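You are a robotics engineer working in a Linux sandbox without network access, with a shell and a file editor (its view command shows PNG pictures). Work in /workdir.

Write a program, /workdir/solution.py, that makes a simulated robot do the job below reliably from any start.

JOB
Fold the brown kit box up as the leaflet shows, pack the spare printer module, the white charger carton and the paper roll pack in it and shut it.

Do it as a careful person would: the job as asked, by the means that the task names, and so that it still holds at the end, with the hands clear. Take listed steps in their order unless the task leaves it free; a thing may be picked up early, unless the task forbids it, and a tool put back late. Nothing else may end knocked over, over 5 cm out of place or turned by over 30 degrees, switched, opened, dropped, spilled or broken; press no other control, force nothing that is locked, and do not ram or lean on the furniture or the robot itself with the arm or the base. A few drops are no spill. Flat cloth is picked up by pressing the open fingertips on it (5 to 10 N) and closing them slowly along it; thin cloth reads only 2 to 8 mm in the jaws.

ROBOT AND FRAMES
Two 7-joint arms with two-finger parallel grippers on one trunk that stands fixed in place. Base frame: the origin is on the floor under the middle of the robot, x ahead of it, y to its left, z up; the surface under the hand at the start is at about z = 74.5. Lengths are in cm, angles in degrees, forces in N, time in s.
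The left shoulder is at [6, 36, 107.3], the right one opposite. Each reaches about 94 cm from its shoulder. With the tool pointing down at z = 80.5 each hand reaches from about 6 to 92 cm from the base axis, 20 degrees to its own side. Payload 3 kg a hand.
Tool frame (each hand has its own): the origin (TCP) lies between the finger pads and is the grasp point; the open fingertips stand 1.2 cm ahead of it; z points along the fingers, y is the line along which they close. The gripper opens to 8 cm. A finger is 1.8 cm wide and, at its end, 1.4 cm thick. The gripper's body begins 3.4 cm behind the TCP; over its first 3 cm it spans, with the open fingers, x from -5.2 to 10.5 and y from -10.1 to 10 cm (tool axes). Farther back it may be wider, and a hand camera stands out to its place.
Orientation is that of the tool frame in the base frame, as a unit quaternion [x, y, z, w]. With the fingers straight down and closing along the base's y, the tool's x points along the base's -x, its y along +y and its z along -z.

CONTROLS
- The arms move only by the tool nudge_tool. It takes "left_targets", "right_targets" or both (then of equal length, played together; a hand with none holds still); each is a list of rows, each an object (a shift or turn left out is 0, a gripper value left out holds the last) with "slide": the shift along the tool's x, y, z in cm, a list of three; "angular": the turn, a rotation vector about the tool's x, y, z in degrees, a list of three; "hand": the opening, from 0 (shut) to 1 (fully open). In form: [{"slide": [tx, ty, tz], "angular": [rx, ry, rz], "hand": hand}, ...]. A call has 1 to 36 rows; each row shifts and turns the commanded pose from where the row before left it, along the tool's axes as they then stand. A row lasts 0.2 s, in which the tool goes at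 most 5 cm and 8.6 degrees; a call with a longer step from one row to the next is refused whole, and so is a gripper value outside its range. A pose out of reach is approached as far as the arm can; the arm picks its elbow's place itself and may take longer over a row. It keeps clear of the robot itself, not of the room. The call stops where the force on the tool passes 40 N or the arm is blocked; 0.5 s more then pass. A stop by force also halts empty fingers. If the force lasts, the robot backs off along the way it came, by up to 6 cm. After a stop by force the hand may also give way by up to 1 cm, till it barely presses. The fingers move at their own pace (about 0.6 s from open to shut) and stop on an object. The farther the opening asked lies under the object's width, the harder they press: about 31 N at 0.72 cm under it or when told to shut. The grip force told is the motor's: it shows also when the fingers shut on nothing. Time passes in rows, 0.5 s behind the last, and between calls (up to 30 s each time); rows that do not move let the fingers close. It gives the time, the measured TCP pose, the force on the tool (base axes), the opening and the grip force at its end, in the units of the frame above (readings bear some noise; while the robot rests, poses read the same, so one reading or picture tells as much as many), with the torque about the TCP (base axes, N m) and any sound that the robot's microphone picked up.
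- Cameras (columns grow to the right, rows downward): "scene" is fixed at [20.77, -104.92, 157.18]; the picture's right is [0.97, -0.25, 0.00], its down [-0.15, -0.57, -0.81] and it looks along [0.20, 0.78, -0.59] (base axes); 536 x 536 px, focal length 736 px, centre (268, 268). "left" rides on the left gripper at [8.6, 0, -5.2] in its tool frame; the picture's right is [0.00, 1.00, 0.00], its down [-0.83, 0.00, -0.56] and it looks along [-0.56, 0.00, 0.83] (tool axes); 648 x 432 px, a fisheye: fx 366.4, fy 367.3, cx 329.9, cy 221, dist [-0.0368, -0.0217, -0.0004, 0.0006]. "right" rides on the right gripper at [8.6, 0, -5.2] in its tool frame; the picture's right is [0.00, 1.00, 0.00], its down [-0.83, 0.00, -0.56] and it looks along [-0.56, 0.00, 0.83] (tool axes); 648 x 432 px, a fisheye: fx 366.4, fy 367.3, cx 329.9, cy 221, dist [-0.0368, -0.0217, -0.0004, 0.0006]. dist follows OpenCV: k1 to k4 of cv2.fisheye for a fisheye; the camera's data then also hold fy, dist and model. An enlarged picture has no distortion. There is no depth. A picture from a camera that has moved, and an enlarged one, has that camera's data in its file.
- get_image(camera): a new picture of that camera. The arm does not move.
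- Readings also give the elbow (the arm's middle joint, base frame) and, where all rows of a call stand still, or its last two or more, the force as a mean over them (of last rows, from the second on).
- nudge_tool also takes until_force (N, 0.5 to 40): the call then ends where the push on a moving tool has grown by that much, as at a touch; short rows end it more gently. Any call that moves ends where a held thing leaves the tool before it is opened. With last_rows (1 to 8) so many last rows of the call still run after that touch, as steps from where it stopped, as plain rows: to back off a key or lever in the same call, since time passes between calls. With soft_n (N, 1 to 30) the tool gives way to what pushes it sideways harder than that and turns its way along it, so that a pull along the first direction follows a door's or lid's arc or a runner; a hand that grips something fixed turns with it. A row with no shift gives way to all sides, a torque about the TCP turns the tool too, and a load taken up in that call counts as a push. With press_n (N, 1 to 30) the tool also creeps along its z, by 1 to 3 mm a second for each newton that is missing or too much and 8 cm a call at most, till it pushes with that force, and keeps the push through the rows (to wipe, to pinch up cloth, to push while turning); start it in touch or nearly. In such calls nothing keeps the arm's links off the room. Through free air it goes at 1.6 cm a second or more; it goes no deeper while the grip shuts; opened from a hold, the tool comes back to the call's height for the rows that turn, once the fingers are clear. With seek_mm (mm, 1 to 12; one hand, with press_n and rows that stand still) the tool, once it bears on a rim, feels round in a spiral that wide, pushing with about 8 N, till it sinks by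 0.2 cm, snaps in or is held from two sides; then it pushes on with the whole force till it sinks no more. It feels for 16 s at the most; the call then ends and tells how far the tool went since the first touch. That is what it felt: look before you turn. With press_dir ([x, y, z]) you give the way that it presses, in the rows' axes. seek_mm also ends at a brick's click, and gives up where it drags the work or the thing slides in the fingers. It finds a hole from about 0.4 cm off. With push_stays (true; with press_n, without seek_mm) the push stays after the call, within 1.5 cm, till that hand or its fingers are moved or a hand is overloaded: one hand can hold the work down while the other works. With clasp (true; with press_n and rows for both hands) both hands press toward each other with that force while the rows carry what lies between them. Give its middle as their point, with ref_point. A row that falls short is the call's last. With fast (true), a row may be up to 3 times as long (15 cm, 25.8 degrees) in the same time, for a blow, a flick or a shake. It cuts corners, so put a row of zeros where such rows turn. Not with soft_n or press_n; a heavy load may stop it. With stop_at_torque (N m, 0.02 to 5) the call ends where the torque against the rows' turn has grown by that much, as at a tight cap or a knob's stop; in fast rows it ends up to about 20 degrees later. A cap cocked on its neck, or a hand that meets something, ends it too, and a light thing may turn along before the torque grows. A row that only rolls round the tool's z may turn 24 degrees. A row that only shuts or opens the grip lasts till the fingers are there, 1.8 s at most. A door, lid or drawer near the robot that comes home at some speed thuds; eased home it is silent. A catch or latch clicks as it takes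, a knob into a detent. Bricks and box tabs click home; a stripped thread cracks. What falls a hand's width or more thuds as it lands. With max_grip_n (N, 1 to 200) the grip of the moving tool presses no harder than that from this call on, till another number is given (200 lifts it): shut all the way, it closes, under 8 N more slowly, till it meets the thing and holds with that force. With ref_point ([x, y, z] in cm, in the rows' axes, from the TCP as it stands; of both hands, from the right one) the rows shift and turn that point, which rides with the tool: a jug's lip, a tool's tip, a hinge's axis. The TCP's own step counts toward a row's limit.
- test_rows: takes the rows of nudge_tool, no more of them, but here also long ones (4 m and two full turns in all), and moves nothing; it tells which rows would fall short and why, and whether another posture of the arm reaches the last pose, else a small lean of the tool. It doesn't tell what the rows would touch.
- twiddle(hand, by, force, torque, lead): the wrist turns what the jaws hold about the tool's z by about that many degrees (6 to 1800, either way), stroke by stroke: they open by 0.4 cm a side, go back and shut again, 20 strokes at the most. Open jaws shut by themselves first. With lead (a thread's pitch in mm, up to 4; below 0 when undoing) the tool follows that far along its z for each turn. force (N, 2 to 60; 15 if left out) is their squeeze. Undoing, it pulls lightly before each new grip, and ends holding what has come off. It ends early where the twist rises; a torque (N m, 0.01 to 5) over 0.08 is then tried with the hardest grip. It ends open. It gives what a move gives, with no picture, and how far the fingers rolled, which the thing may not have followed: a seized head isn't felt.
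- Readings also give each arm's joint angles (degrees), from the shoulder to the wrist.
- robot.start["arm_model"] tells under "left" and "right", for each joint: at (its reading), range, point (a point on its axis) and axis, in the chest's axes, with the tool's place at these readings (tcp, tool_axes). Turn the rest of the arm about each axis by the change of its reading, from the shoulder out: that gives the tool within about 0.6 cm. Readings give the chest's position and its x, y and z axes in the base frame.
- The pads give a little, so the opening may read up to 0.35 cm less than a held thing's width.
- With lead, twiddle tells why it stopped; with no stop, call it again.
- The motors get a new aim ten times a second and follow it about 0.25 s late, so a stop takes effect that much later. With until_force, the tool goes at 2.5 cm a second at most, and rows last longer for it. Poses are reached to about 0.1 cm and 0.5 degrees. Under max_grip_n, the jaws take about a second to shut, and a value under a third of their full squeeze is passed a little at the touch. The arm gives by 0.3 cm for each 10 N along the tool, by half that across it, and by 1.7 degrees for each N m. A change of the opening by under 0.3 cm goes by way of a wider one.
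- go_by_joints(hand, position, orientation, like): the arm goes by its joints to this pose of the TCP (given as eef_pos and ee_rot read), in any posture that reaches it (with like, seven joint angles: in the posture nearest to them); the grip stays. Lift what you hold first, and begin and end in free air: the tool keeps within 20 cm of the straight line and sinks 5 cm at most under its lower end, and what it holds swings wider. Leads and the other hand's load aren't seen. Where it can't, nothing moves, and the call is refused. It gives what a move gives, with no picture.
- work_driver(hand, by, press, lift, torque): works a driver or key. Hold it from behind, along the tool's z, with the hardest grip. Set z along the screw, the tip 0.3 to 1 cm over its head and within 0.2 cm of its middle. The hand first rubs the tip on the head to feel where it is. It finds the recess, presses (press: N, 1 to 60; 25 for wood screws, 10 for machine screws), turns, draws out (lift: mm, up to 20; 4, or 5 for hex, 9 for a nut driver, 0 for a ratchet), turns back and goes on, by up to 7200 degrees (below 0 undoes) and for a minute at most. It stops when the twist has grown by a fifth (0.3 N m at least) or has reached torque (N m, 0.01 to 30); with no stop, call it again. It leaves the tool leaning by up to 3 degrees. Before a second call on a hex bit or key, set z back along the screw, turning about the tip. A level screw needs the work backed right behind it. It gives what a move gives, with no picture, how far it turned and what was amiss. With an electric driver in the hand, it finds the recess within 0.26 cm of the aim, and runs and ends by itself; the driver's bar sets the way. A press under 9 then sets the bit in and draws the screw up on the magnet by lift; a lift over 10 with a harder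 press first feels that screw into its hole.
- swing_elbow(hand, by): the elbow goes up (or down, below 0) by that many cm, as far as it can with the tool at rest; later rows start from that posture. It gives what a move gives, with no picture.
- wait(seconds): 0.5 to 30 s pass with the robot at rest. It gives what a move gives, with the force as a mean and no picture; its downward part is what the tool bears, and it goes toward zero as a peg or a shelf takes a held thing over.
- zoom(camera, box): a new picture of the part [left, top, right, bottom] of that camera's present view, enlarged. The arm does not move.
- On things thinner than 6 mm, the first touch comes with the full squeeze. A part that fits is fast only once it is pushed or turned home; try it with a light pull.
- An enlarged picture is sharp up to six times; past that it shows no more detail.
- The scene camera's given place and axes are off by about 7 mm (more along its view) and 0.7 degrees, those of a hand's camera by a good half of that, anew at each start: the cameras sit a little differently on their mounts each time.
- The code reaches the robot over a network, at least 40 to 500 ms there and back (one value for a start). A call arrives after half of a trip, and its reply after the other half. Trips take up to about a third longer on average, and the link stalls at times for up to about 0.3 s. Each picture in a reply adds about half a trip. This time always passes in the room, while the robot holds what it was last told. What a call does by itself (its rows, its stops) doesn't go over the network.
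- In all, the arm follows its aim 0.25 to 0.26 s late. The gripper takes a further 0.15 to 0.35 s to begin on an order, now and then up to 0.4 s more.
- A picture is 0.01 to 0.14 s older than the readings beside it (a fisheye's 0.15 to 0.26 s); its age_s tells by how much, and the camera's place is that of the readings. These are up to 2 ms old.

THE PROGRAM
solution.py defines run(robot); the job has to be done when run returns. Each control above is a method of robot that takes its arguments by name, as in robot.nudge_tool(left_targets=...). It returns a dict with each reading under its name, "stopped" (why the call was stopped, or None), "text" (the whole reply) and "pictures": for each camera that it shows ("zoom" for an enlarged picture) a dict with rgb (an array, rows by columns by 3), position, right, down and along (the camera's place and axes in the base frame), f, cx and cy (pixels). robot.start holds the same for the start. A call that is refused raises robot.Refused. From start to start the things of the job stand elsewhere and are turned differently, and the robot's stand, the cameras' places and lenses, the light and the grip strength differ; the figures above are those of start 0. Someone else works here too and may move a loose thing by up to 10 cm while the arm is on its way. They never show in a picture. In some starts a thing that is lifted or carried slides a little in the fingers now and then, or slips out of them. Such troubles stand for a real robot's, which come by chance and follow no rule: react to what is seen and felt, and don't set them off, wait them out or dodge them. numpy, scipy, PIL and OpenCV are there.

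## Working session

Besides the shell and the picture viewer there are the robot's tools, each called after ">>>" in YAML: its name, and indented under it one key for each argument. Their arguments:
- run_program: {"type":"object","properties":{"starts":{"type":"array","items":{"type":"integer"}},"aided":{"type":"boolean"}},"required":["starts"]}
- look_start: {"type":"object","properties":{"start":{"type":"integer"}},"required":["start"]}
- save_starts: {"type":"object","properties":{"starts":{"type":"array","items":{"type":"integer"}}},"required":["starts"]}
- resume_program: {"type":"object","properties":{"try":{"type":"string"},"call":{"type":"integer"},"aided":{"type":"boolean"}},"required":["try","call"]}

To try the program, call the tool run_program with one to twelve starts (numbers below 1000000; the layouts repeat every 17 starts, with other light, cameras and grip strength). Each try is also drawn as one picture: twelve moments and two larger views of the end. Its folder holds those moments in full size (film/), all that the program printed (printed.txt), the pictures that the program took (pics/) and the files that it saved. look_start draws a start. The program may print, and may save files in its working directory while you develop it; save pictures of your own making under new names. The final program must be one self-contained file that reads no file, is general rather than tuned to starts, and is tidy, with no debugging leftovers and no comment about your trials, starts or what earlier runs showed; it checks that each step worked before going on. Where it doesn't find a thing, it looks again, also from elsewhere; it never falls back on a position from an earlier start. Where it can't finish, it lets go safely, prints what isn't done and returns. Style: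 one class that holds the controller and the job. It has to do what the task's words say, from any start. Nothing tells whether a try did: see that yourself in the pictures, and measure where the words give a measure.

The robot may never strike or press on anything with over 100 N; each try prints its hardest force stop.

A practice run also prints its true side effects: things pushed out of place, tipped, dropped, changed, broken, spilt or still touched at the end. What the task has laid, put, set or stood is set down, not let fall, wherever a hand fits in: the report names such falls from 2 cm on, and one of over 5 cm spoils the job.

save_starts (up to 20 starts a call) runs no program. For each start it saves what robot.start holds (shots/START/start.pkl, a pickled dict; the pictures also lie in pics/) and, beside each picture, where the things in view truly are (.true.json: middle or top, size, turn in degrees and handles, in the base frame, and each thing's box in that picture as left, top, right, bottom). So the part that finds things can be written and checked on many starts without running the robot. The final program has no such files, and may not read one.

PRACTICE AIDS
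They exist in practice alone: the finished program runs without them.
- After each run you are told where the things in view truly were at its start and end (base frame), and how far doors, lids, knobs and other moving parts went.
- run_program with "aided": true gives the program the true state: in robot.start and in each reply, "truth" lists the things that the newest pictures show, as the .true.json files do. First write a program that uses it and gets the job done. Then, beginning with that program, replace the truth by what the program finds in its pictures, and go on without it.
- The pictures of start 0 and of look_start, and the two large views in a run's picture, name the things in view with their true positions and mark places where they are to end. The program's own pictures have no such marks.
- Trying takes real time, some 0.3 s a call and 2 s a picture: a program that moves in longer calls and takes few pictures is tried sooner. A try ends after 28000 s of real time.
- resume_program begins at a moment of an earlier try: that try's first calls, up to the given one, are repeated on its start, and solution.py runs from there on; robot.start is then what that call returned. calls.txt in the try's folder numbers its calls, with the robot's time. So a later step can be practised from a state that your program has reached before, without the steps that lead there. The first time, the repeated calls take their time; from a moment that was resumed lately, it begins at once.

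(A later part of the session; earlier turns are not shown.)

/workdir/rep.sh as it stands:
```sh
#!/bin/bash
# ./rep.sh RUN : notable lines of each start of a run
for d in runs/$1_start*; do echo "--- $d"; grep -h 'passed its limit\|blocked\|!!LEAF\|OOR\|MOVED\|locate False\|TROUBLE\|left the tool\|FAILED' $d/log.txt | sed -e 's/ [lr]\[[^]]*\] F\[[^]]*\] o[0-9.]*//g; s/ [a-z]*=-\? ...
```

>>> run_program:
  starts: [51,52,53,54,55,56,57,58]
  aided: true

```text
start 51: the program ran to its end; ended at 845 s after 354 calls; force stops 0; side effects: none; picture: runs/086_start51/film.png
truly, at the start (base frame, cm): brown kit box middle [42.0, -9.6, 74.6], turned 175.0 degrees; spare printer module middle [67.0, 12.7, 76.1], turned 109.0 degrees; brown kit box inside top [42.0, -9.8, 74.8], turned 175.0 degrees; white charger carton middle [32.3, 21.2, 75.9], turned -143.0 degrees; paper roll pack middle [46.4, 25.8, 76.0], turned 125.0 degrees; brown kit box left side middle [54.2, -10.7, 74.6], turned to 0.0 degrees (shut 90.0, open 0.0); brown kit box left back ear middle [53.3, -21.1, 74.6], turned to 0.0 degrees (shut 90.0, open 0.0); brown kit box back wall middle [41.1, -20.1, 74.6], turned to -0.0 degrees (shut 90.0, open 0.0); leaflet middle [75.0, -16.0, 87.8], turned -83.0 degrees; brown kit box left front ear middle [55.1, -0.2, 74.6], turned to -0.0 degrees (shut 90.0, open 0.0); brown kit box front wall middle [43.0, 0.8, 74.6], turned to -0.0 degrees (shut 90.0, open 0.0); brown kit box left lid wing middle [51.4, -31.3, 74.6], turned to 0.0 degrees (shut 90.0, open 0.0); brown kit box lid middle [40.3, -30.0, 74.6], turned to 0.0 degrees (shut 90.0, open 0.0); brown kit box wall top middle [43.2, 3.7, 74.6], turned to -0.0 degrees (shut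 90.0, open 0.0); brown kit box right side middle [29.9, -8.6, 74.6], turned to 0.0 degrees (shut 90.0, open 0.0); brown kit box right back ear middle [29.0, -19.0, 74.6], turned to 0.0 degrees (shut 90.0, open 0.0)
truly, at the end (base frame, cm): brown kit box middle [50.2, -1.9, 74.6], turned 177.0 degrees; spare printer module middle [45.3, -0.3, 76.4], turned 177.0 degrees; long card divider middle [44.8, -70.5, 77.0], turned 0.0 degrees; brown kit box wall top middle [50.6, 5.7, 79.8], turned to 84.8 degrees (shut 90.0, open 0.0); brown kit box front wall middle [50.6, 6.1, 77.2], turned to 89.5 degrees (shut 90.0, open 0.0); brown kit box inner wall middle [50.6, 5.3, 77.3], turned to 94.4 degrees (shut 90.0, open 0.0); brown kit box lid flap middle [50.5, 4.9, 77.0], turned to 85.0 degrees (shut 90.0, open 0.0); short card divider middle [44.8, -75.0, 77.0], turned 0.0 degrees; divider holder middle [44.8, -75.0, 75.4], turned -90.0 degrees; brown kit box right side middle [40.5, -1.3, 77.2], turned to 90.1 degrees (shut 90.0, open 0.0); short card divider middle [44.8, -79.5, 77.0], turned 0.0 degrees; brown kit box lid middle [50.1, -2.6, 79.4], turned to 94.7 degrees (shut 90.0, open 0.0); brown kit box right lid wing middle [41.0, -1.8, 77.5], turned to 92.4 degrees (shut 90.0, open 0.0); brown kit box left side middle [59.8, -2.4, 77.2], turned to 90.4 degrees (shut 90.0, open 0.0)
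truly, parts that move: brown kit box left side turns from 90 (shut) to 0 (open) degrees: 0 at the start, 0 to 153 on the way, 90.4 at the end; brown kit box left back ear turns from 90 (shut) to 0 (open) degrees: 0 at the start, -51.7 to 152.7 on the way, 89.5 at the end; brown kit box back wall turns from 90 (shut) to 0 (open) degrees: -0 at the start, -6.8 to 90.5 on the way, 87.7 at the end; brown kit box left front ear turns from 90 (shut) to 0 (open) degrees: -0 at the start, -52.9 to 154.5 on the way, 89.6 at the end; brown kit box front wall turns from 90 (shut) to 0 (open) degrees: -0 at the start, -0 to 90.5 on the way, 89.5 at the end; brown kit box left lid wing turns from 90 (shut) to 0 (open) degrees: 0 at the start, 0 to 164.4 on the way, 92.2 at the end; brown kit box lid turns from 90 (shut) to 0 (open) degrees: 0 at the start, -0.6 to 94.7 on the way, 94.7 at the end; brown kit box wall top turns from 90 (shut) to 0 (open) degrees: -0 at the start, -0 to 98.4 on the way, 84.8 at the end
The box is folded, packed and shut.

start 52: the program ran to its end; ended at 802 s after 349 calls; force stops 1, the hardest at 40 N; side effects: none; picture: runs/086_start52/film.png
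truly, at the start (base frame, cm): brown kit box middle [51.8, -21.7, 74.6], turned 170.0 degrees; spare printer module middle [50.4, 9.1, 76.1], turned 137.0 degrees; brown kit box inside top [51.7, -21.9, 74.8], turned 170.0 degrees; white charger carton middle [37.9, 16.3, 75.9], turned -82.0 degrees; paper roll pack middle [33.8, 4.7, 76.0], turned -156.0 degrees; brown kit box back wall middle [49.9, -32.0, 74.6], turned to -0.0 degrees (shut 90.0, open 0.0); brown kit box inner wall middle [54.7, -5.8, 74.6], turned to -0.0 degrees (shut 90.0, open 0.0); brown kit box right back ear middle [37.9, -29.8, 74.6], turned to 0.0 degrees (shut 90.0, open 0.0); brown kit box right side middle [39.7, -19.5, 74.6], turned to 0.0 degrees (shut 90.0, open 0.0); brown kit box left back ear middle [61.9, -34.2, 74.6], turned to 0.0 degrees (shut 90.0, open 0.0); brown kit box lid middle [48.1, -41.8, 74.6], turned to 0.0 degrees (shut 90.0, open 0.0); brown kit box left side middle [63.8, -23.9, 74.6], turned to 0.0 degrees (shut 90.0, open 0.0); brown kit box wall top middle [54.2, -8.6, 74.6], turned to -0.0 degrees (shut 90.0, open 0.0); brown kit box front wall middle [53.7, -11.4, 74.6], turned to -0.0 degrees (shut 90.0, open 0.0); brown kit box right lid wing middle [37.0, -40.1, 74.6], turned to 0.0 degrees (shut 90.0, open 0.0); brown kit box left lid wing middle [59.0, -44.2, 74.6], turned to 0.0 degrees (shut 90.0, open 0.0)
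truly, at the end (base frame, cm): brown kit box middle [50.1, -1.8, 74.6], turned 177.0 degrees; spare printer module middle [48.1, 10.6, 76.1], turned -164.0 degrees; brown kit box inside top [50.1, -2.0, 74.8], turned 177.0 degrees; white charger carton middle [37.9, 16.3, 75.9], turned -82.0 degrees; paper roll pack middle [60.1, 15.1, 76.0], turned -90.0 degrees; brown kit box lid flap middle [48.5, -30.5, 77.9], turned to 55.8 degrees (shut 90.0, open 0.0); brown kit box wall top middle [50.5, 5.8, 79.8], turned to 84.8 degrees (shut 90.0, open 0.0); brown kit box right front ear middle [43.8, 6.1, 77.2], turned to 89.6 degrees (shut 90.0, open 0.0); brown kit box front wall middle [50.6, 6.1, 77.2], turned to 89.5 degrees (shut 90.0, open 0.0); brown kit box inner wall middle [50.5, 5.4, 77.3], turned to 94.4 degrees (shut 90.0, open 0.0); brown kit box right lid wing middle [39.9, -21.8, 77.3], turned to 92.3 degrees (shut 90.0, open 0.0); brown kit box left front ear middle [57.3, 5.4, 77.3], turned to 89.6 degrees (shut 90.0, open 0.0); brown kit box lid middle [49.0, -22.2, 75.4], turned to 4.9 degrees (shut 90.0, open 0.0); brown kit box left lid wing middle [58.0, -22.8, 77.3], turned to 93.9 degrees (shut 90.0, open 0.0); brown kit box right side middle [40.5, -1.3, 77.2], turned to 90.0 degrees (shut 90.0, open 0.0); long card divider middle [49.8, -80.5, 77.0], turned 0.0 degrees
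truly, parts that move: brown kit box back wall turns from 90 (shut) to 0 (open) degrees: -0 at the start, -7 to 90.5 on the way, 0.4 at the end; brown kit box inner wall turns from 90 (shut) to 0 (open) degrees: -0 at the start, -0 to 107.2 on the way, 94.4 at the end; brown kit box right back ear turns from 90 (shut) to 0 (open) degrees: 0 at the start, -49.6 to 153.2 on the way, 86.2 at the end; brown kit box right side turns from 90 (shut) to 0 (open) degrees: 0 at the start, -0.1 to 152.2 on the way, 90 at the end; brown kit box left back ear turns from 90 (shut) to 0 (open) degrees: 0 at the start, -29.4 to 149 on the way, 83.8 at the end; brown kit box lid turns from 90 (shut) to 0 (open) degrees: 0 at the start, -0.5 to 26.5 on the way, 4.9 at the end; brown kit box left side turns from 90 (shut) to 0 (open) degrees: 0 at the start, 0 to 148.1 on the way, 89 at the end; brown kit box wall top turns from 90 (shut) to 0 (open) degrees: -0 at the start, -0 to 98 on the way, 84.8 at the end
pack the printer module: the printer module is no longer where it was seen
pack the printer module: the printer module is no longer where it was seen
pack the printer module: the printer module is no longer where it was seen
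pack the printer module: the printer module is no longer where it was seen
pack the printer module: the printer module is no longer where it was seen
#348 the printer module FAILED [-0.08 -0.02 -0.17] 
Not done: pack the printer module; pack the charger carton; pack the paper roll pack; shut the lid.

start 53: the program ran to its end; ended at 852 s after 385 calls; force stops 1, the hardest at 40 N; side effects: none; picture: runs/086_start53/film.png
truly, at the start (base frame, cm): brown kit box middle [48.6, -14.1, 74.6], turned 167.0 degrees; spare printer module middle [54.5, 13.3, 76.1], turned 167.0 degrees; brown kit box inside top [48.6, -14.3, 74.8], turned 167.0 degrees; white charger carton middle [31.6, 4.3, 75.9], turned 112.0 degrees; paper roll pack middle [42.6, 13.5, 76.0], turned -54.0 degrees; brown kit box back wall middle [46.3, -24.3, 74.6], turned to -0.0 degrees (shut 90.0, open 0.0); brown kit box lid middle [44.1, -34.1, 74.6], turned to 0.0 degrees (shut 90.0, open 0.0); brown kit box left back ear middle [58.2, -27.0, 74.6], turned to 0.0 degrees (shut 90.0, open 0.0); brown kit box left lid wing middle [54.9, -36.8, 74.6], turned to 0.0 degrees (shut 90.0, open 0.0); leaflet middle [73.0, -26.8, 87.8], turned -95.0 degrees; brown kit box lid flap middle [42.0, -43.3, 74.6], turned to 0.0 degrees (shut 90.0, open 0.0); brown kit box left side middle [60.5, -16.8, 74.6], turned to 0.0 degrees (shut 90.0, open 0.0); brown kit box right lid wing middle [33.2, -31.9, 74.6], turned to 0.0 degrees (shut 90.0, open 0.0); brown kit box right back ear middle [34.4, -21.6, 74.6], turned to 0.0 degrees (shut 90.0, open 0.0); brown kit box inner wall middle [52.2, 1.7, 74.6], turned to -0.0 degrees (shut 90.0, open 0.0); brown kit box right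 side middle [36.7, -11.4, 74.6], turned to 0.0 degrees (shut 90.0, open 0.0)
truly, at the end (base frame, cm): brown kit box middle [50.0, -1.6, 74.6], turned 176.0 degrees; spare printer module middle [45.5, 0.0, 76.4], turned 177.0 degrees; brown kit box wall top middle [50.5, 6.0, 79.8], turned to 82.9 degrees (shut 90.0, open 0.0); brown kit box front wall middle [50.5, 6.4, 77.2], turned to 89.5 degrees (shut 90.0, open 0.0); brown kit box inner wall middle [50.4, 5.7, 77.3], turned to 96.3 degrees (shut 90.0, open 0.0); brown kit box lid flap middle [50.4, 5.2, 77.1], turned to 85.4 degrees (shut 90.0, open 0.0); brown kit box right side middle [40.4, -1.0, 77.2], turned to 90.2 degrees (shut 90.0, open 0.0); brown kit box lid middle [49.9, -2.3, 79.5], turned to 94.4 degrees (shut 90.0, open 0.0); brown kit box right lid wing middle [40.9, -1.4, 77.5], turned to 92.4 degrees (shut 90.0, open 0.0); leaflet middle [73.0, -26.8, 87.8], turned -95.0 degrees; long card divider middle [44.8, -80.5, 77.0], turned 0.0 degrees; brown kit box left side middle [59.6, -2.1, 77.2], turned to 89.6 degrees (shut 90.0, open 0.0); short card divider middle [44.8, -85.0, 77.0], turned 0.0 degrees; divider holder middle [44.8, -85.0, 75.4], turned -90.0 degrees
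truly, parts that move: brown kit box back wall turns from 90 (shut) to 0 (open) degrees: -0 at the start, -6.9 to 90.5 on the way, 87.7 at the end; brown kit box lid turns from 90 (shut) to 0 (open) degrees: 0 at the start, -0.5 to 94.4 on the way, 94.4 at the end; brown kit box left back ear turns from 90 (shut) to 0 (open) degrees: 0 at the start, -53.7 to 149 on the way, 89.5 at the end; brown kit box left lid wing turns from 90 (shut) to 0 (open) degrees: 0 at the start, 0 to 163.7 on the way, 91.9 at the end; brown kit box lid flap turns from 90 (shut) to 0 (open) degrees: 0 at the start, 0 to 112.5 on the way, 85.4 at the end; brown kit box left side turns from 90 (shut) to 0 (open) degrees: 0 at the start, 0 to 153.3 on the way, 89.6 at the end; brown kit box right lid wing turns from 90 (shut) to 0 (open) degrees: 0 at the start, 0 to 164.4 on the way, 92.4 at the end; brown kit box right back ear turns from 90 (shut) to 0 (open) degrees: 0 at the start, -54.5 to 151.6 on the way, 89.5 at the end
The box is folded, packed and shut.

start 54: the program ran to its end; ended at 863 s after 356 calls; force stops 0; side effects: none; picture: runs/086_start54/film.png
truly, at the start (base frame, cm): brown kit box middle [60.0, -9.9, 74.6], turned 175.0 degrees; spare printer module middle [67.6, 24.9, 76.1], turned 148.0 degrees; brown kit box inside top [60.0, -10.0, 74.8], turned 175.0 degrees; white charger carton middle [50.9, 13.4, 75.9], turned -171.0 degrees; paper roll pack middle [42.6, 27.2, 76.0], turned 110.0 degrees; brown kit box left back ear middle [71.3, -21.3, 74.6], turned to 0.0 degrees (shut 90.0, open 0.0); brown kit box back wall middle [59.1, -20.3, 74.6], turned to -0.0 degrees (shut 90.0, open 0.0); brown kit box left lid wing middle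 [69.4, -31.5, 74.6], turned to 0.0 degrees (shut 90.0, open 0.0); brown kit box lid middle [58.3, -30.2, 74.6], turned to 0.0 degrees (shut 90.0, open 0.0); brown kit box left side middle [72.2, -10.9, 74.6], turned to 0.0 degrees (shut 90.0, open 0.0); leaflet middle [88.6, -10.7, 87.8], turned -78.0 degrees; brown kit box lid flap middle [57.5, -39.7, 74.6], turned to 0.0 degrees (shut 90.0, open 0.0); brown kit box right back ear middle [47.0, -19.2, 74.6], turned to 0.0 degrees (shut 90.0, open 0.0); brown kit box right lid wing middle [47.2, -29.6, 74.6], turned to 0.0 degrees (shut 90.0, open 0.0); brown kit box right side middle [47.8, -8.8, 74.6], turned to 0.0 degrees (shut 90.0, open 0.0); brown kit box left front ear middle [73.0, -0.4, 74.6], turned to -0.0 degrees (shut 90.0, open 0.0)
truly, at the end (base frame, cm): brown kit box middle [50.0, -1.8, 74.6], turned 176.0 degrees; spare printer module middle [45.3, -0.1, 76.4], turned 176.0 degrees; brown kit box wall top middle [50.5, 5.8, 79.8], turned to 85.9 degrees (shut 90.0, open 0.0); brown kit box right front ear middle [43.8, 6.2, 77.2], turned to 89.6 degrees (shut 90.0, open 0.0); brown kit box front wall middle [50.5, 6.2, 77.2], turned to 89.5 degrees (shut 90.0, open 0.0); long card divider middle [54.8, -70.5, 77.0], turned 0.0 degrees; brown kit box inner wall middle [50.5, 5.4, 77.3], turned to 93.3 degrees (shut 90.0, open 0.0); brown kit box lid flap middle [50.4, 5.0, 77.0], turned to 84.9 degrees (shut 90.0, open 0.0); short card divider middle [54.8, -75.0, 77.0], turned 0.0 degrees; divider holder middle [54.8, -75.0, 75.4], turned -90.0 degrees; brown kit box right side middle [40.4, -1.2, 77.2], turned to 90.1 degrees (shut 90.0, open 0.0); brown kit box lid middle [50.0, -2.5, 79.4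], turned to 94.8 degrees (shut 90.0, open 0.0); brown kit box right lid wing middle [41.0, -1.7, 77.5], turned to 94.2 degrees (shut 90.0, open 0.0); short card divider middle [54.8, -79.5, 77.0], turned 0.0 degrees; brown kit box left side middle [59.6, -2.4, 77.2], turned to 90.0 degrees (shut 90.0, open 0.0)
truly, parts that move: brown kit box left back ear turns from 90 (shut) to 0 (open) degrees: 0 at the start, -49.7 to 152.5 on the way, 89.5 at the end; brown kit box back wall turns from 90 (shut) to 0 (open) degrees: -0 at the start, -6.9 to 90.5 on the way, 87.7 at the end; brown kit box left lid wing turns from 90 (shut) to 0 (open) degrees: 0 at the start, 0 to 164.5 on the way, 92.9 at the end; brown kit box lid turns from 90 (shut) to 0 (open) degrees: 0 at the start, -0.5 to 94.8 on the way, 94.8 at the end; brown kit box left side turns from 90 (shut) to 0 (open) degrees: 0 at the start, 0 to 152.8 on the way, 90 at the end; brown kit box lid flap turns from 90 (shut) to 0 (open) degrees: 0 at the start, 0 to 116 on the way, 84.9 at the end; brown kit box right back ear turns from 90 (shut) to 0 (open) degrees: 0 at the start, -50.6 to 154.7 on the way, 89.5 at the end; brown kit box right lid wing turns from 90 (shut) to 0 (open) degrees: 0 at the start, 0 to 166.7 on the way, 94.2 at the end
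The box is folded, packed and shut.

start 55: the program ran to its end; ended at 815 s after 336 calls; force stops 0; side effects: none; picture: runs/086_start55/film.png
truly, at the start (base frame, cm): brown kit box middle [41.2, -12.5, 74.6], turned 163.0 degrees; spare printer module middle [60.2, 15.9, 76.1], turned -143.0 degrees; brown kit box inside top [41.2, -12.7, 74.8], turned 163.0 degrees; white charger carton middle [46.8, 19.5, 75.9], turned 86.0 degrees; paper roll pack middle [37.7, 16.5, 76.0], turned -37.0 degrees; brown kit box left side middle [52.9, -16.0, 74.6], turned to 0.0 degrees (shut 90.0, open 0.0); brown kit box left front ear middle [55.9, -6.0, 74.6], turned to -0.0 degrees (shut 90.0, open 0.0); leaflet middle [76.4, -18.3, 87.8], turned -87.0 degrees; brown kit box left back ear middle [49.9, -26.0, 74.6], turned to 0.0 degrees (shut 90.0, open 0.0); brown kit box front wall middle [44.2, -2.5, 74.6], turned to -0.0 degrees (shut 90.0, open 0.0); brown kit box wall top middle [45.1, 0.3, 74.6], turned to -0.0 degrees (shut 90.0, open 0.0); brown kit box back wall middle [38.2, -22.5, 74.6], turned to -0.0 degrees (shut 90.0, open 0.0); brown kit box inner wall middle [45.9, 3.0, 74.6], turned to -0.0 degrees (shut 90.0, open 0.0); brown kit box left lid wing middle [45.9, -35.6, 74.6], turned to 0.0 degrees (shut 90.0, open 0.0); brown kit box lid middle [35.3, -32.1, 74.6], turned to -0.0 degrees (shut 90.0, open 0.0); brown kit box right side middle [29.5, -9.0, 74.6], turned to 0.0 degrees (shut 90.0, open 0.0)
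truly, at the end (base frame, cm): brown kit box middle [50.0, -1.8, 74.6], turned 177.0 degrees; spare printer module middle [45.4, -0.6, 76.4], turned 176.0 degrees; long card divider middle [44.8, -70.5, 77.0], turned 0.0 degrees; brown kit box wall top middle [50.5, 5.8, 79.8], turned to 84.5 degrees (shut 90.0, open 0.0); brown kit box right front ear middle [43.8, 6.2, 77.2], turned to 89.6 degrees (shut 90.0, open 0.0); brown kit box front wall middle [50.5, 6.2, 77.2], turned to 89.5 degrees (shut 90.0, open 0.0); brown kit box inner wall middle [50.5, 5.4, 77.3], turned to 94.7 degrees (shut 90.0, open 0.0); brown kit box lid flap middle [50.5, 5.0, 77.0], turned to 84.8 degrees (shut 90.0, open 0.0); short card divider middle [44.8, -75.0, 77.0], turned 0.0 degrees; divider holder middle [44.8, -75.0, 75.4], turned -90.0 degrees; brown kit box right side middle [40.4, -1.2, 77.2], turned to 90.0 degrees (shut 90.0, open 0.0); brown kit box lid middle [50.0, -2.5, 79.4], turned to 94.9 degrees (shut 90.0, open 0.0); short card divider middle [44.8, -79.5, 77.0], turned 0.0 degrees; brown kit box right lid wing middle [40.9, -1.7, 77.5], turned to 93.1 degrees (shut 90.0, open 0.0); brown kit box left side middle [59.7, -2.4, 77.2], turned to 89.7 degrees (shut 90.0, open 0.0)
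truly, parts that move: brown kit box left side turns from 90 (shut) to 0 (open) degrees: 0 at the start, 0 to 153.6 on the way, 89.7 at the end; brown kit box left front ear turns from 90 (shut) to 0 (open) degrees: -0 at the start, -54.5 to 151.2 on the way, 89.6 at the end; brown kit box left back ear turns from 90 (shut) to 0 (open) degrees: 0 at the start, -51.9 to 152 on the way, 89.5 at the end; brown kit box front wall turns from 90 (shut) to 0 (open) degrees: -0 at the start, -0 to 90.5 on the way, 89.5 at the end; brown kit box wall top turns from 90 (shut) to 0 (open) degrees: -0 at the start, -0 to 98 on the way, 84.5 at the end; brown kit box back wall turns from 90 (shut) to 0 (open) degrees: -0 at the start, -6.6 to 90.5 on the way, 87.7 at the end; brown kit box inner wall turns from 90 (shut) to 0 (open) degrees: -0 at the start, -0 to 109.5 on the way, 94.7 at the end; brown kit box left lid wing turns from 90 (shut) to 0 (open) degrees: 0 at the start, 0 to 163 on the way, 91.9 at the end
The box is folded, packed and shut.

start 56: the program ran to its end; ended at 786 s after 345 calls; force stops 0; side effects: none; picture: runs/086_start56/film.png
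truly, at the start (base frame, cm): brown kit box middle [48.4, -15.4, 74.6], turned -179.0 degrees; spare printer module middle [61.4, 11.8, 76.1], turned -77.0 degrees; brown kit box inside top [48.4, -15.6, 74.8], turned -179.0 degrees; white charger carton middle [47.5, 15.0, 75.9], turned 87.0 degrees; paper roll pack middle [49.7, 26.7, 76.0], turned 41.0 degrees; brown kit box left side middle [60.6, -15.1, 74.6], turned to 0.0 degrees (shut 90.0, open 0.0); brown kit box back wall middle [48.6, -25.9, 74.6], turned to -0.0 degrees (shut 90.0, open 0.0); brown kit box front wall middle [48.1, -5.0, 74.6], turned to -0.0 degrees (shut 90.0, open 0.0); brown kit box left back ear middle [60.8, -25.5, 74.6], turned to 0.0 degrees (shut 90.0, open 0.0); brown kit box left front ear middle [60.3, -4.6, 74.6], turned to -0.0 degrees (shut 90.0, open 0.0); marker pen middle [86.8, 22.0, 75.4], turned 160.0 degrees; leaflet middle [78.9, -20.9, 87.8], turned -97.0 degrees; brown kit box wall top middle [48.0, -2.1, 74.6], turned to -0.0 degrees (shut 90.0, open 0.0); brown kit box inner wall middle [48.0, 0.8, 74.6], turned to -0.0 degrees (shut 90.0, open 0.0); brown kit box right side middle [36.2, -15.7, 74.6], turned to 0.0 degrees (shut 90.0, open 0.0); brown kit box right back ear middle [36.4, -26.2, 74.6], turned to 0.0 degrees (shut 90.0, open 0.0)
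truly, at the end (base frame, cm): brown kit box middle [50.0, -1.6, 74.6], turned 176.0 degrees; spare printer module middle [45.5, -0.1, 76.4], turned -3.0 degrees; brown kit box wall top middle [50.6, 6.0, 79.8], turned to 84.3 degrees (shut 90.0, open 0.0); long card divider middle [49.8, -70.5, 77.0], turned 0.0 degrees; brown kit box right front ear middle [43.8, 6.5, 77.2], turned to 89.6 degrees (shut 90.0, open 0.0); brown kit box front wall middle [50.6, 6.3, 77.2], turned to 89.5 degrees (shut 90.0, open 0.0); brown kit box inner wall middle [50.5, 5.6, 77.3], turned to 94.9 degrees (shut 90.0, open 0.0); brown kit box lid flap middle [50.5, 5.2, 77.1], turned to 85.3 degrees (shut 90.0, open 0.0); short card divider middle [49.8, -75.0, 77.0], turned 0.0 degrees; divider holder middle [49.8, -75.0, 75.4], turned -90.0 degrees; brown kit box right side middle [40.4, -0.9, 77.2], turned to 89.8 degrees (shut 90.0, open 0.0); brown kit box lid middle [50.0, -2.3, 79.5], turned to 94.4 degrees (shut 90.0, open 0.0); brown kit box right lid wing middle [40.9, -1.4, 77.5], turned to 92.6 degrees (shut 90.0, open 0.0); short card divider middle [49.8, -79.5, 77.0], turned 0.0 degrees; brown kit box left side middle [59.7, -2.2, 77.2], turned to 89.6 degrees (shut 90.0, open 0.0)
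truly, parts that move: brown kit box left side turns from 90 (shut) to 0 (open) degrees: 0 at the start, 0 to 153.4 on the way, 89.6 at the end; brown kit box back wall turns from 90 (shut) to 0 (open) degrees: -0 at the start, -7.4 to 90.5 on the way, 87.7 at the end; brown kit box front wall turns from 90 (shut) to 0 (open) degrees: -0 at the start, -0 to 90.5 on the way, 89.5 at the end; brown kit box left back ear turns from 90 (shut) to 0 (open) degrees: 0 at the start, -54 to 149 on the way, 89.5 at the end; brown kit box left front ear turns from 90 (shut) to 0 (open) degrees: -0 at the start, -54.2 to 153.6 on the way, 89.6 at the end; brown kit box wall top turns from 90 (shut) to 0 (open) degrees: -0 at the start, -0 to 98.1 on the way, 84.3 at the end; brown kit box inner wall turns from 90 (shut) to 0 (open) degrees: -0 at the start, -0 to 109.8 on the way, 94.9 at the end; brown kit box right side turns from 90 (shut) to 0 (open) degrees: 0 at the start, 0 to 151.4 on the way, 89.8 at the end
The box is folded, packed and shut.

start 57: the program ran to its end; ended at 912 s after 396 calls; force stops 0; side effects: none; picture: runs/086_start57/film.png
truly, at the start (base frame, cm): brown kit box middle [43.1, -12.7, 74.6], turned 168.0 degrees; spare printer module middle [67.7, -6.2, 76.1], turned 168.0 degrees; brown kit box inside top [43.1, -12.9, 74.8], turned 168.0 degrees; white charger carton middle [51.5, 12.8, 75.9], turned -51.0 degrees; paper roll pack middle [37.4, 15.2, 76.0], turned -96.0 degrees; brown kit box left back ear middle [52.8, -25.5, 74.6], turned to 0.0 degrees (shut 90.0, open 0.0); brown kit box left side middle [55.0, -15.4, 74.6], turned to 0.0 degrees (shut 90.0, open 0.0); brown kit box left lid wing middle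 [49.5, -35.4, 74.6], turned to 0.0 degrees (shut 90.0, open 0.0); brown kit box back wall middle [40.8, -23.0, 74.6], turned to -0.0 degrees (shut 90.0, open 0.0); brown kit box lid middle [38.7, -32.7, 74.6], turned to -0.0 degrees (shut 90.0, open 0.0); brown kit box left front ear middle [57.3, -5.1, 74.6], turned to -0.0 degrees (shut 90.0, open 0.0); leaflet middle [84.4, -20.2, 87.8], turned -89.0 degrees; brown kit box inner wall middle [46.6, 3.1, 74.6], turned to -0.0 degrees (shut 90.0, open 0.0); brown kit box front wall middle [45.3, -2.5, 74.6], turned to -0.0 degrees (shut 90.0, open 0.0); brown kit box wall top middle [46.0, 0.3, 74.6], turned to -0.0 degrees (shut 90.0, open 0.0); brown kit box right back ear middle [28.9, -20.3, 74.6], turned to 0.0 degrees (shut 90.0, open 0.0)
truly, at the end (base frame, cm): brown kit box middle [50.1, -1.8, 74.6], turned 177.0 degrees; spare printer module middle [45.3, -0.1, 76.4], turned 176.0 degrees; brown kit box wall top middle [50.5, 5.8, 79.8], turned to 83.8 degrees (shut 90.0, open 0.0); brown kit box front wall middle [50.5, 6.1, 77.2], turned to 89.5 degrees (shut 90.0, open 0.0); brown kit box inner wall middle [50.5, 5.4, 77.3], turned to 95.4 degrees (shut 90.0, open 0.0); brown kit box lid flap middle [50.5, 5.0, 77.1], turned to 86.0 degrees (shut 90.0, open 0.0); brown kit box right side middle [40.5, -1.2, 77.2], turned to 90.9 degrees (shut 90.0, open 0.0); brown kit box lid middle [50.0, -2.4, 79.5], turned to 93.8 degrees (shut 90.0, open 0.0); brown kit box right lid wing middle [41.0, -1.6, 77.5], turned to 93.0 degrees (shut 90.0, open 0.0); long card divider middle [49.8, -80.5, 77.0], turned 0.0 degrees; brown kit box left side middle [59.7, -2.4, 77.2], turned to 89.6 degrees (shut 90.0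, open 0.0); short card divider middle [49.8, -85.0, 77.0], turned 0.0 degrees
truly, parts that move: brown kit box left back ear turns from 90 (shut) to 0 (open) degrees: 0 at the start, -54.1 to 147.8 on the way, 89.5 at the end; brown kit box left side turns from 90 (shut) to 0 (open) degrees: 0 at the start, 0 to 153.9 on the way, 89.6 at the end; brown kit box left lid wing turns from 90 (shut) to 0 (open) degrees: 0 at the start, 0 to 165.2 on the way, 93.3 at the end; brown kit box back wall turns from 90 (shut) to 0 (open) degrees: -0 at the start, -8.8 to 90.5 on the way, 88.2 at the end; brown kit box lid turns from 90 (shut) to 0 (open) degrees: -0 at the start, -0.5 to 93.8 on the way, 93.8 at the end; brown kit box left front ear turns from 90 (shut) to 0 (open) degrees: -0 at the start, -56.1 to 154.7 on the way, 89.6 at the end; brown kit box inner wall turns from 90 (shut) to 0 (open) degrees: -0 at the start, -0 to 110.5 on the way, 95.4 at the end; brown kit box front wall turns from 90 (shut) to 0 (open) degrees: -0 at the start, -0 to 90.5 on the way, 89.5 at the end
pack the paper roll pack: the paper roll pack is no longer where it was seen
The box is folded, packed and shut.

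start 58: the program ran to its end; ended at 1202 s after 499 calls; force stops 0; side effects: none; picture: runs/086_start58/film.png
truly, at the start (base frame, cm): brown kit box middle [55.0, -20.4, 74.6], turned 153.0 degrees; spare printer module middle [61.0, 24.9, 76.1], turned 99.0 degrees; brown kit box inside top [54.9, -20.6, 74.8], turned 153.0 degrees; white charger carton middle [54.7, 6.5, 75.9], turned 115.0 degrees; paper roll pack middle [44.6, 7.9, 76.0], turned 88.0 degrees; brown kit box back wall middle [50.1, -29.7, 74.6], turned to -0.0 degrees (shut 90.0, open 0.0); brown kit box right back ear middle [39.3, -24.0, 74.6], turned to 0.0 degrees (shut 90.0, open 0.0); brown kit box lid middle [45.6, -38.5, 74.6], turned to -0.0 degrees (shut 90.0, open 0.0); brown kit box right lid wing middle [35.5, -33.7, 74.6], turned to 0.0 degrees (shut 90.0, open 0.0); brown kit box right side middle [44.1, -14.8, 74.6], turned to 0.0 degrees (shut 90.0, open 0.0); brown kit box left back ear middle [61.0, -35.3, 74.6], turned to 0.0 degrees (shut 90.0, open 0.0); brown kit box left lid wing middle [55.3, -44.0, 74.6], turned to 0.0 degrees (shut 90.0, open 0.0); brown kit box lid flap middle [41.2, -47.0, 74.6], turned to 0.0 degrees (shut 90.0, open 0.0); brown kit box left side middle [65.8, -26.0, 74.6], turned to 0.0 degrees (shut 90.0, open 0.0); brown kit box front wall middle [59.8, -11.1, 74.6], turned to -0.0 degrees (shut 90.0, open 0.0); brown kit box right front ear middle [48.9, -5.5, 74.6], turned to -0.0 degrees (shut 90.0, open 0.0)
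truly, at the end (base frame, cm): brown kit box middle [50.1, -2.0, 74.6], turned 176.0 degrees; spare printer module middle [45.1, -0.6, 76.4], turned 177.0 degrees; brown kit box inside top [50.1, -2.2, 74.8], turned 176.0 degrees; white charger carton middle [50.0, -6.6, 76.2], turned 176.0 degrees; paper roll pack middle [54.9, -1.2, 76.3], turned 86.0 degrees; brown kit box lid flap middle [48.4, -28.6, 83.0], turned to 59.9 degrees (shut 90.0, open 0.0); brown kit box wall top middle [50.6, 5.6, 79.8], turned to 85.4 degrees (shut 90.0, open 0.0); brown kit box right front ear middle [43.9, 6.0, 77.2], turned to 89.6 degrees (shut 90.0, open 0.0); brown kit box front wall middle [50.7, 5.9, 77.2], turned to 89.5 degrees (shut 90.0, open 0.0); brown kit box inner wall middle [50.6, 5.2, 77.3], turned to 93.7 degrees (shut 90.0, open 0.0); brown kit box right lid wing middle [39.7, -20.6, 79.7], turned to 90.5 degrees (shut 90.0, open 0.0); brown kit box lid middle [48.9, -21.7, 77.8], turned to 24.8 degrees (shut 90.0, open 0.0); brown kit box left lid wing middle [58.1, -21.8, 79.7], turned to 87.6 degrees (shut 90.0, open 0.0); brown kit box left front ear middle [57.4, 5.1, 77.2], turned to 89.6 degrees (shut 90.0, open 0.0); long card divider middle [54.8, -75.5, 77.0], turned 0.0 degrees; brown kit box right side middle [40.5, -1.4, 77.2], turned to 89.9 degrees (shut 90.0, open 0.0)
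truly, parts that move: brown kit box back wall turns from 90 (shut) to 0 (open) degrees: -0 at the start, -12.2 to 34.2 on the way, -0 at the end; brown kit box right back ear turns from 90 (shut) to 0 (open) degrees: 0 at the start, -49.2 to 152 on the way, 85.3 at the end; brown kit box lid turns from 90 (shut) to 0 (open) degrees: -0 at the start, -0.5 to 96.7 on the way, 24.8 at the end; brown kit box right lid wing turns from 90 (shut) to 0 (open) degrees: 0 at the start, 0 to 160.1 on the way, 90.5 at the end; brown kit box right side turns from 90 (shut) to 0 (open) degrees: 0 at the start, -0.8 to 152 on the way, 89.9 at the end; brown kit box left back ear turns from 90 (shut) to 0 (open) degrees: 0 at the start, -36 to 152.9 on the way, 85.7 at the end; brown kit box left lid wing turns from 90 (shut) to 0 (open) degrees: 0 at the start, 0 to 155.7 on the way, 87.6 at the end; brown kit box lid flap turns from 90 (shut) to 0 (open) degrees: 0 at the start, -0.9 to 117.7 on the way, 59.9 at the end
clear the work area: stopped in row 7 (left hand): the held thing left the tool; the commanded pose is now the measured one
shut the lid: the lid is not seen leaning over the tray
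shut the lid: the lid is not seen leaning over the tray
shut the lid: the lid is not seen leaning over the tray
shut the lid: the lid is not seen leaning over the tray
shut the lid: the lid is not seen leaning over the tray
#498 the lid FAILED [0.12 0.01 0.12] -1 26 62
Not done: shut the lid.
```

```bash
cd /workdir && ./rep.sh 086; grep -n "find printer\|shift " runs/086_start52/log.txt | cut -c1-150; grep -n "MOVED r module" runs/086_start52/log.txt | sed -e 's/ [a-z]*=-\?[0-9]*//g' | cut -c1-200
```

```text
--- runs/086_start51
--- runs/086_start52
#107 236 unpin<fold_side  FSl40 
#281 672 pick<stow  MOVED r module[-1.8 -5.3 0. ]t1
 TROUBLE "solution.py", line 1418, in stow | "solution.py", line 914, in pick | raise RuntimeError(f'the {name} is no longer where
 TROUBLE "solution.py", line 974, in put_aside | "solution.py", line 914, in pick | raise RuntimeError(f'the {name} is no longer w
 TROUBLE "solution.py", line 974, in put_aside | "solution.py", line 914, in pick | raise RuntimeError(f'the {name} is no longer w
 TROUBLE "solution.py", line 974, in put_aside | "solution.py", line 914, in pick | raise RuntimeError(f'the {name} is no longer w
 TROUBLE "solution.py", line 974, in put_aside | "solution.py", line 914, in pick | raise RuntimeError(f'the {name} is no longer w
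 #348 the printer module FAILED [-0.08 -0.02 -0.17] |
--- runs/086_start53
#190 407 fold_front_wall<attempt  FSr40 
--- runs/086_start54
#156 371 fold_front_wall<attempt  touch 
#157 372 fold_front_wall<attempt  touch 
--- runs/086_start55
#129 314 fold_front_wall<attempt  touch 
--- runs/086_start56
--- runs/086_start57
#330 762 pick<stow  MOVED oll pack[-0.5 -5.6 0. ]t0
#331 764 pick<stow  MOVED oll pack[-0.3 -3. 0. ]t0
 TROUBLE "solution.py", line 1418, in stow | "solution.py", line 914, in pick | raise RuntimeError(f'the {name} is no longer where
--- runs/086_start58
#23 44 set_down<put_aside  touch MOVED oll pack[ 0.3 5.1 -4.2]t0
 TROUBLE "solution.py", line 337, in travel | "solution.py", line 256, in move | raise RuntimeError(stopped) | RuntimeError: stopp
#203 452 fold_front_wall<attempt  touch 
 TROUBLE "solution.py", line 1529, in attempt | "solution.py", line 1478, in shut | raise RuntimeError('the lid is not seen leanin
 locate False [50.01 -1.9 -3.64] share 0.70
 TROUBLE "solution.py", line 1529, in attempt | "solution.py", line 1478, in shut | raise RuntimeError('the lid is not seen leanin
 TROUBLE "solution.py", line 1529, in attempt | "solution.py", line 1478, in shut | raise RuntimeError('the lid is not seen leanin
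 TROUBLE "solution.py", line 1529, in attempt | "solution.py", line 1478, in shut | raise RuntimeError('the lid is not seen leanin
 locate False [50.21 -1.96 -3.86] share 0.68
 TROUBLE "solution.py", line 1529, in attempt | "solution.py", line 1478, in shut | raise RuntimeError('the lid is not seen leanin
 #498 the lid FAILED [0.12 0.01 0.12] -1 26 62 |
23:   find printer module [ 50.41   8.77 134.62] true [([50.4, 9.1, 76.1], 137.0, 0)]
26:   find printer module [ 50.28   8.79 137.82] true [([50.4, 9.1, 76.1], 137.0, 0)]
30:   shift printer module [-0.16  0.12 -0.34] true [array([0.12, 0.31])]
44:   find printer module [49.84 15.71  0.01] true [([49.9, 15.9, 76.1], 180.0, 0)]
51:   shift paper roll pack [-0.23 -0.04  0.42] true [array([ 0.13, -0.02])]
65:   find printer module [50.04 15.71 -0.04] true [([49.9, 15.9, 76.1], 180.0, 0)]
339:   find printer module [49.86 15.79  0.12] true [([49.9, 15.9, 76.1], 180.0, 0)]
343:   shift printer module [inf inf inf] true [array([-1.76, -5.19])]
353:   find printer module [48.01 10.32 17.48] true [([48.1, 10.6, 76.1], -164.0, 0)]
356:   find printer module [48.04 10.44 15.28] true [([48.1, 10.6, 76.1], -164.0, 0)]
359:   find printer module [48.16 10.31 17.05] true [([48.1, 10.6, 76.1], -164.0, 0)]
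362:   find printer module [47.99 10.42 14.75] true [([48.1, 10.6, 76.1], -164.0, 0)]
366:   shift printer module [ 0.35 -1.05  1.98] true [array([0.11, 0.18])]
376:   find printer module [48.05 10.39 15.3 ] true [([48.1, 10.6, 76.1], -164.0, 0)]
379:   find printer module [48.16 10.32 17.21] true [([48.1, 10.6, 76.1], -164.0, 0)]
382:   find printer module [48.06 10.43 15.79] true [([48.1, 10.6, 76.1], -164.0, 0)]
386:   shift printer module [ 0.39 -1.11  3.01] true [array([0.04, 0.17])]
397:   find printer module [48.01 10.37 17.41] true [([48.1, 10.6, 76.1], -164.0, 0)]
400:   find printer module [48.18 10.28 18.41] true [([48.1, 10.6, 76.1], -164.0, 0)]
403:   find printer module [48.03 10.42 15.99] true [([48.1, 10.6, 76.1], -164.0, 0)]
407:   shift printer module [ 0.35 -1.08  1.39] true [array([0.07, 0.18])]
417:   find printer module [48.02 10.38 19.89] true [([48.1, 10.6, 76.1], -164.0, 0)]
420:   find printer module [48.21 10.37 18.58] true [([48.1, 10.6, 76.1], -164.0, 0)]
423:   find printer module [48.09 10.28 21.81] true [([48.1, 10.6, 76.1], -164.0, 0)]
427:   shift printer module [ 0.28 -0.89 -3.67] true [array([0.01, 0.32])]
340:#281 672 pick:912<stow:1418 l[-1.26 17.71  5.98] F[0.6 0.4 0. ] o7.15 box[-0.  -0.   0.1] 1 MOVED r module[-1.8 -5.3  0. ]t1
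```

```bash
cd /workdir && awk '/== fold the back wall/{f=1} /== fold the far wing/{f=0} /== shut the lid/{f=1;c=0} f{if(c++<34)print}' runs/086_start58/log.txt | sed -e 's/ \(fw\|iw\|lfe\|rfe\|ls\|rs\|wt\)=-\?[0-9]*//g' | grep -v "shoot:" | cut -c1-190
```

```text
== fold the back wall at 239
#240 543 relax:1260<carry:1277 l[-4.97  7.56  3.07] F[ 1.6 -1.8  6.4] o0.92 box[-0.1 -0.   0.2] 0 lbe=86 rbe=86
#241 544 relax:1260<carry:1277 l[-5.04  7.61  3.08] F[ 1.9 -0.3  4.9] o0.92 box[-0.2  0.1  0.2] 0 lbe=86 rbe=86
#242 546 carry:1281<fold_back_wall:1322 l[-5.08  7.74  3.07] F[ 0.2 -0.   0.2] o0.92 box[-0.3  0.1  0.2] 0 lbe=86 rbe=86
#243 548 look:742<look_at_box:753 r[  2.17 -12.82  29.13] F[0.  0.2 0.2] o7.99 box[-0.3  0.1  0.2] 0 lbe=86 rbe=86
   locate True [44.09 -7.85 -5.22] share 0.99 ns=89 nbe=85 nfe=90 fs=88 fbe=84 ffe=89
#245 551 tip_tray:1290<fold_back_wall:1323 l[-4.89  8.05  3.1 ] F[ 0.1 -0.1 -0.4] o0.92 box[0.  0.2 1.3] 0 bw=-2 lbe=86 rbe=86
#246 556 approach_lid:1307<fold_back_wall:1324 r[  2.68 -36.14   4.35] F[0.7 0.2 0.4] o5.99 box[0.  0.2 1.2] 0 bw=-2 lbe=86 rbe=86
#247 557 approach_lid:1307<fold_back_wall:1324 r[  3.05 -35.94   3.89] F[ 0.2  0.1 -0.2] o5.99 box[0.  0.2 1.2] 0 bw=-2 lbe=86 rbe=86
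#248 558 approach_lid:1308<fold_back_wall:1324 r[  3.24 -31.74   3.98] F[  0.6 -11.6   0.7] o5.99 box[0.1 0.6 1.1] 0 bw=-2 lbe=86 rbe=86
#249 560 fold_back_wall:1325<attempt:1529 l[-4.92  7.85  3.09] F[-1.6 10.7  2.2] o0.92 box[-0.   0.3  0.1] 0 bw=-2 lbe=86 l=8 lf=1 rbe=86
#250 562 press_down:373<fold_back_wall:1326 l[-4.91  7.85  3.08] F[-5.2 14.7 20.8] o0.92 box[-0.   0.3  0.1] 0 bw=-2 lbe=86 l=8 lf=1 rbe=86
#251 568 push_lid:1303<fold_back_wall:1327 r[  3.12 -11.54  21.45] F[-0.2 -1.   0.1] o6.02 box[0.1 0.3 0.2] 0 bw=-2 lbe=86 l=54 lf=1 rbe=86
#252 575 raise_back_wall:1317<fold_back_wall:1329 r[  4.63 -11.66  13.34] F[-0.7 -2.   0.7] o6.02 box[ 0.1 -0.2  0.2] 0 bw=34 lbe=86 l=69 lf=1 rbe=86
#253 583 raise_back_wall:1317<fold_back_wall:1329 r[ 4.55 -8.23  9.44] F[-7.3 -7.8  6.3] o6.14 box[0.8 0.3 0.1] 4 bw=33 lbe=86 l=97 lf=-1 rbe=86
#254 586 raise_back_wall:1317<fold_back_wall:1329 r[ 2.75 -7.93  9.61] F[-11.4 -13.2   9.6] o6.2 box[0.8 0.5 0.1] 4 bw=34 lbe=86 l=96 lf=-1 rbe=86
#255 590 push_lid:1303<fold_back_wall:1331 r[  3.08 -25.03  15.83] F[-0.2 -0.4  0.3] o6.01 box[0.5 0.1 0.1] 2 bw=34 lbe=86 l=51 lf=-1 rbe=86
#256 591 fold_back_wall:1332<attempt:1529 r[  3.11 -30.14  15.9 ] F[-0.4 -0.4  0.4] o6.01 box[0.5 0.1 0.1] 2 bw=16 lbe=86 l=51 lf=-1 rbe=86
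#257 596 fold_back_wall:1335<attempt:1529 r[  0.32 -12.58  20.67] F[ 0.4 -0.5  1.1] o0.0 box[0.5 0.1 0.1] 2 bw=16 lbe=86 l=51 lf=-1 rbe=86
#258 597 fold_back_wall:1335<attempt:1529 r[ -0.18 -12.43  19.85] F[0.3 0.  0.2] o0.0 box[0.5 0.1 0.1] 2 bw=16 lbe=86 l=51 lf=-1 rbe=86
#259 603 fold_back_wall:1336<attempt:1529 r[ -0.18 -26.91   1.74] F[0.1 0.  0.1] o0.0 box[ 0.4 -0.   0.1] 2 bw=16 lbe=86 l=1 lf=-1 rbe=86
#260 604 fold_back_wall:1337<attempt:1529 r[ -0.25 -26.74  10.91] F[ 0.7 -0.2 -0.1] o0.0 box[ 0.4 -0.   0.1] 2 bw=16 lbe=86 l=9 lf=-1 rbe=86
#261 607 look:742<look_at_box:753 r[  2.   -12.42  29.17] F[-0.2  0.   0.6] o8.03 box[ 0.4 -0.   0.1] 2 bw=3 lbe=86 l=9 lf=-1 rbe=86
#262 610 untwist:351<look:743 
   locate True [44.57 -7.85 -3.3 ] share 1.00 bw=5 l=6 ns=89 nbe=85 nfe=90 fs=88 fbe=84 ffe=89
   #263 the back wall  [ 0.07  0.05 -0.3 ] 5 6 | bw=3 lbe=86 l=9 lf=-1 rbe=86
== shut the lid at 364
#365 833 look:742<look_at_box:753 l[-7.55 31.66 26.06] F[-0.2  0.5  0.1] o8.0 r[  2.17 -13.07  29.31] F[0.  0.6 0.2] o7.95 box[0.  0.2 0.1] -1 lbe=86 llw=88 l=9 lf=60 rbe=86 rlw=91
   locate True [50.02 -1.86 -3.77] share 1.00 bw=3 l=6 f=63 ns=89 nw=91 nbe=85 nfe=90 fs=88 fbe=84 ffe=89
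#367 838 block_tray:1435<shut:1467 r[ -3.05 -46.61  25.95] F[-0.5 -0.2 -0.3] o7.95 box[-0.   0.1  0.1] -0 lbe=86 llw=88 l=9 lf=60 rbe=86 rlw=91
#368 842 block_tray:1437<shut:1467 l[-3.91  7.91  9.01] F[-0.2 -0.9 -0.2] o1.57 box[-0.   0.1  0.1] -0 lbe=86 llw=88 l=9 lf=60 rbe=86 rlw=91
#369 843 block_tray:1437<shut:1467 l[-3.96  8.07  7.89] F[-0.5 -0.6 -0.1] o1.57 box[-0.   0.1  0.1] -0 lbe=86 llw=88 l=9 lf=60 rbe=86 rlw=91
#370 844 block_tray:1439<shut:1467 l[-3.94  8.04  7.59] F[-0.3  0.9  1.7] o1.57 box[-0.   0.1  0.1] -0 lbe=86 llw=88 l=9 lf=60 rbe=86 rlw=91
#371 846 touch_down:367<block_tray:1440 l[-3.94  7.98  6.92] F[-0.3  1.1  0.5] o1.57 box[-0.   0.1  0.1] -0 lbe=86 llw=88 l=9 lf=60 rbe=86 rlw=91 STOP stopped in row 4 (left hand): the force
#372 848 press_down:373<touch_down:369 l[-3.94  7.98  6.88] F[-2.1  0.4 17.2] o1.57 box[-0.   0.1  0.1] -0 lbe=86 llw=88 l=9 lf=60 rbe=86 rlw=91
#373 852 approach_lid:1307<lift_lid:1451 r[  3.08 -33.55   3.67] F[ 0.1 -0.4 -0.2] o5.99 box[-0.   0.1  0.1] -0 lbe=86 llw=88 l=9 lf=59 rbe=86 rlw=91
#374 853 approach_lid:1307<lift_lid:1451 r[  3.05 -33.44   2.77] F[-1.1  0.  -0.1] o5.99 box[-0.   0.1  0.1] -0 lbe=86 llw=88 l=9 lf=59 rbe=86 rlw=91
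#375 855 approach_lid:1308<lift_lid:1451 r[  3.02 -28.98   2.81] F[ 0.8 -0.  -0.5] o5.99 box[-0.   0.1  0.1] -0 lbe=86 llw=88 l=9 lf=59 rbe=86 rlw=91
#376 860 push_lid:1303<lift_lid:1452 r[  3.09 -11.38  19.46] F[-0.2 -0.6  1.2] o5.99 box[-0.   0.1  0.1] -0 lbe=86 llw=88 l=72 lf=61 rbe=86 rlw=91
#377 864 lift_lid:1455<shut:1468 r[  3.15 -11.11  17.29] F[-0.8 -0.5  0.9] o5.93 box[-0.   0.1  0.1] -0 lbe=86 llw=88 l=88 lf=80 rbe=86 rlw=91
#378 871 raise_back_wall:1317<shut:1470 r[  4.26 -11.21  10.98] F[0.1 0.1 1.3] o5.95 box[-0.   0.1  0.1] -0 lbe=86 llw=88 l=30 lf=80 rbe=86 rlw=91
#379 879 raise_back_wall:1317<shut:1470 r[ 4.37 -6.14  9.75] F[-0.7  0.1 -0.2] o5.95 box[-0.   0.1  0.1] -0 lbe=86 llw=88 l=30 lf=80 rbe=86 rlw=91
#380 882 raise_back_wall:1317<shut:1470 r[ 2.87 -5.33  9.86] F[ 0.2  0.1 -0.1] o5.95 box[-0.   0.1  0.1] -0 lbe=86 llw=88 l=30 lf=80 rbe=86 rlw=91
#381 884 unpin:378<shut:1471 l[-4.06  8.01  6.98] F[ 0.  -0.3  0.4] o1.57 box[-0.  -0.   0.1] 1 lbe=86 llw=88 l=30 lf=80 rbe=85 rlw=91
#382 885 shut:1472<attempt:1529 l[-4.13 14.77 10.5 ] F[-0.5 -0.3  0.7] o1.57 box[-0.  -0.   0.1] 1 lbe=86 llw=88 l=30 lf=80 rbe=85 rlw=91
#383 886 push_lid:1303<shut:1473 r[ 2.9  -4.47  8.6 ] F[ 0.1 -0.5  0.3] o5.95 box[-0.  -0.   0.1] 1 lbe=86 llw=88 l=30 lf=80 rbe=85 rlw=91
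#384 890 shut:1475<attempt:1529 l[-5.95 11.09 26.25] F[-0.4  0.4  0.2] o3.96 box[-0.  -0.   0.1] 1 lbe=86 llw=88 l=25 lf=80 rbe=85 rlw=91
   locate True [50.02 -2.1  -4.  ] share 0.96 bw=40 l=-21 f=63 ns=89 nw=91 nbe=85 nfe=90 fs=88 fbe=84 ffe=89
   TROUBLE "solution.py", line 1529, in attempt | "solution.py", line 1478, in shut | raise RuntimeError('the lid is not seen leaning over the tray') | RuntimeError: the lid is not seen lean
#386 893 unpin:378<let_go:399 r[ 2.92 -4.22  9.62] F[-0.4  1.4 -1.4] o5.95 box[-0.   0.2  0.1] 1 lbe=86 llw=88 l=25 lf=80 rbe=85 rlw=91
#387 894 let_go:400<recover:1541 r[ 2.92 -4.16 14.52] F[-0.1 -0.  -0.2] o5.95 box[-0.   0.2  0.1] 1 lbe=86 llw=88 l=25 lf=80 rbe=85 rlw=91
#388 899 let_go:401<recover:1541 l[-8.29 31.4  26.15] F[ 0.2 -0.2  0.2] o3.96 r[ -2.69 -46.11  25.88] F[-0.2 -0.3  0.3] o5.95 box[-0.   0.2  0.1] 1 lbe=86 llw=88 l=25 lf=60 rbe=85 rlw=91
#389 902 look:742<look_at_box:753 l[-8.1  31.72 25.95] F[-0.   0.3  0.3] o3.96 r[ 1.94 -7.21 28.94] F[0.  0.4 0.3] o7.94 box[-0.   0.2  0.1] 1 lbe=86 llw=88 l=25 lf=60 rbe=85 rlw=91
   locate True [50.   -1.96 -3.59] share 1.00 bw=-0 l=25 f=63 ns=89 nw=91 nbe=85 nfe=90 fs=88 fbe=84 ffe=89
#391 906 look:742<look_at_box:753 l[-8.04 31.51 26.05] F[ 0.1  0.2 -0.2] o3.96 r[  2.07 -12.66  29.04] F[-0.5 -0.1  0.1] o7.94 box[-0.   0.1  0.1] 1 lbe=86 llw=88 l=25 lf=60 rbe=85 rlw=91
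   locate True [50.01 -1.9  -3.64] share 1.00 bw=0 l=23 f=63 ns=89 nw=91 nbe=85 nfe=90 fs=88 fbe=84 ffe=89
```

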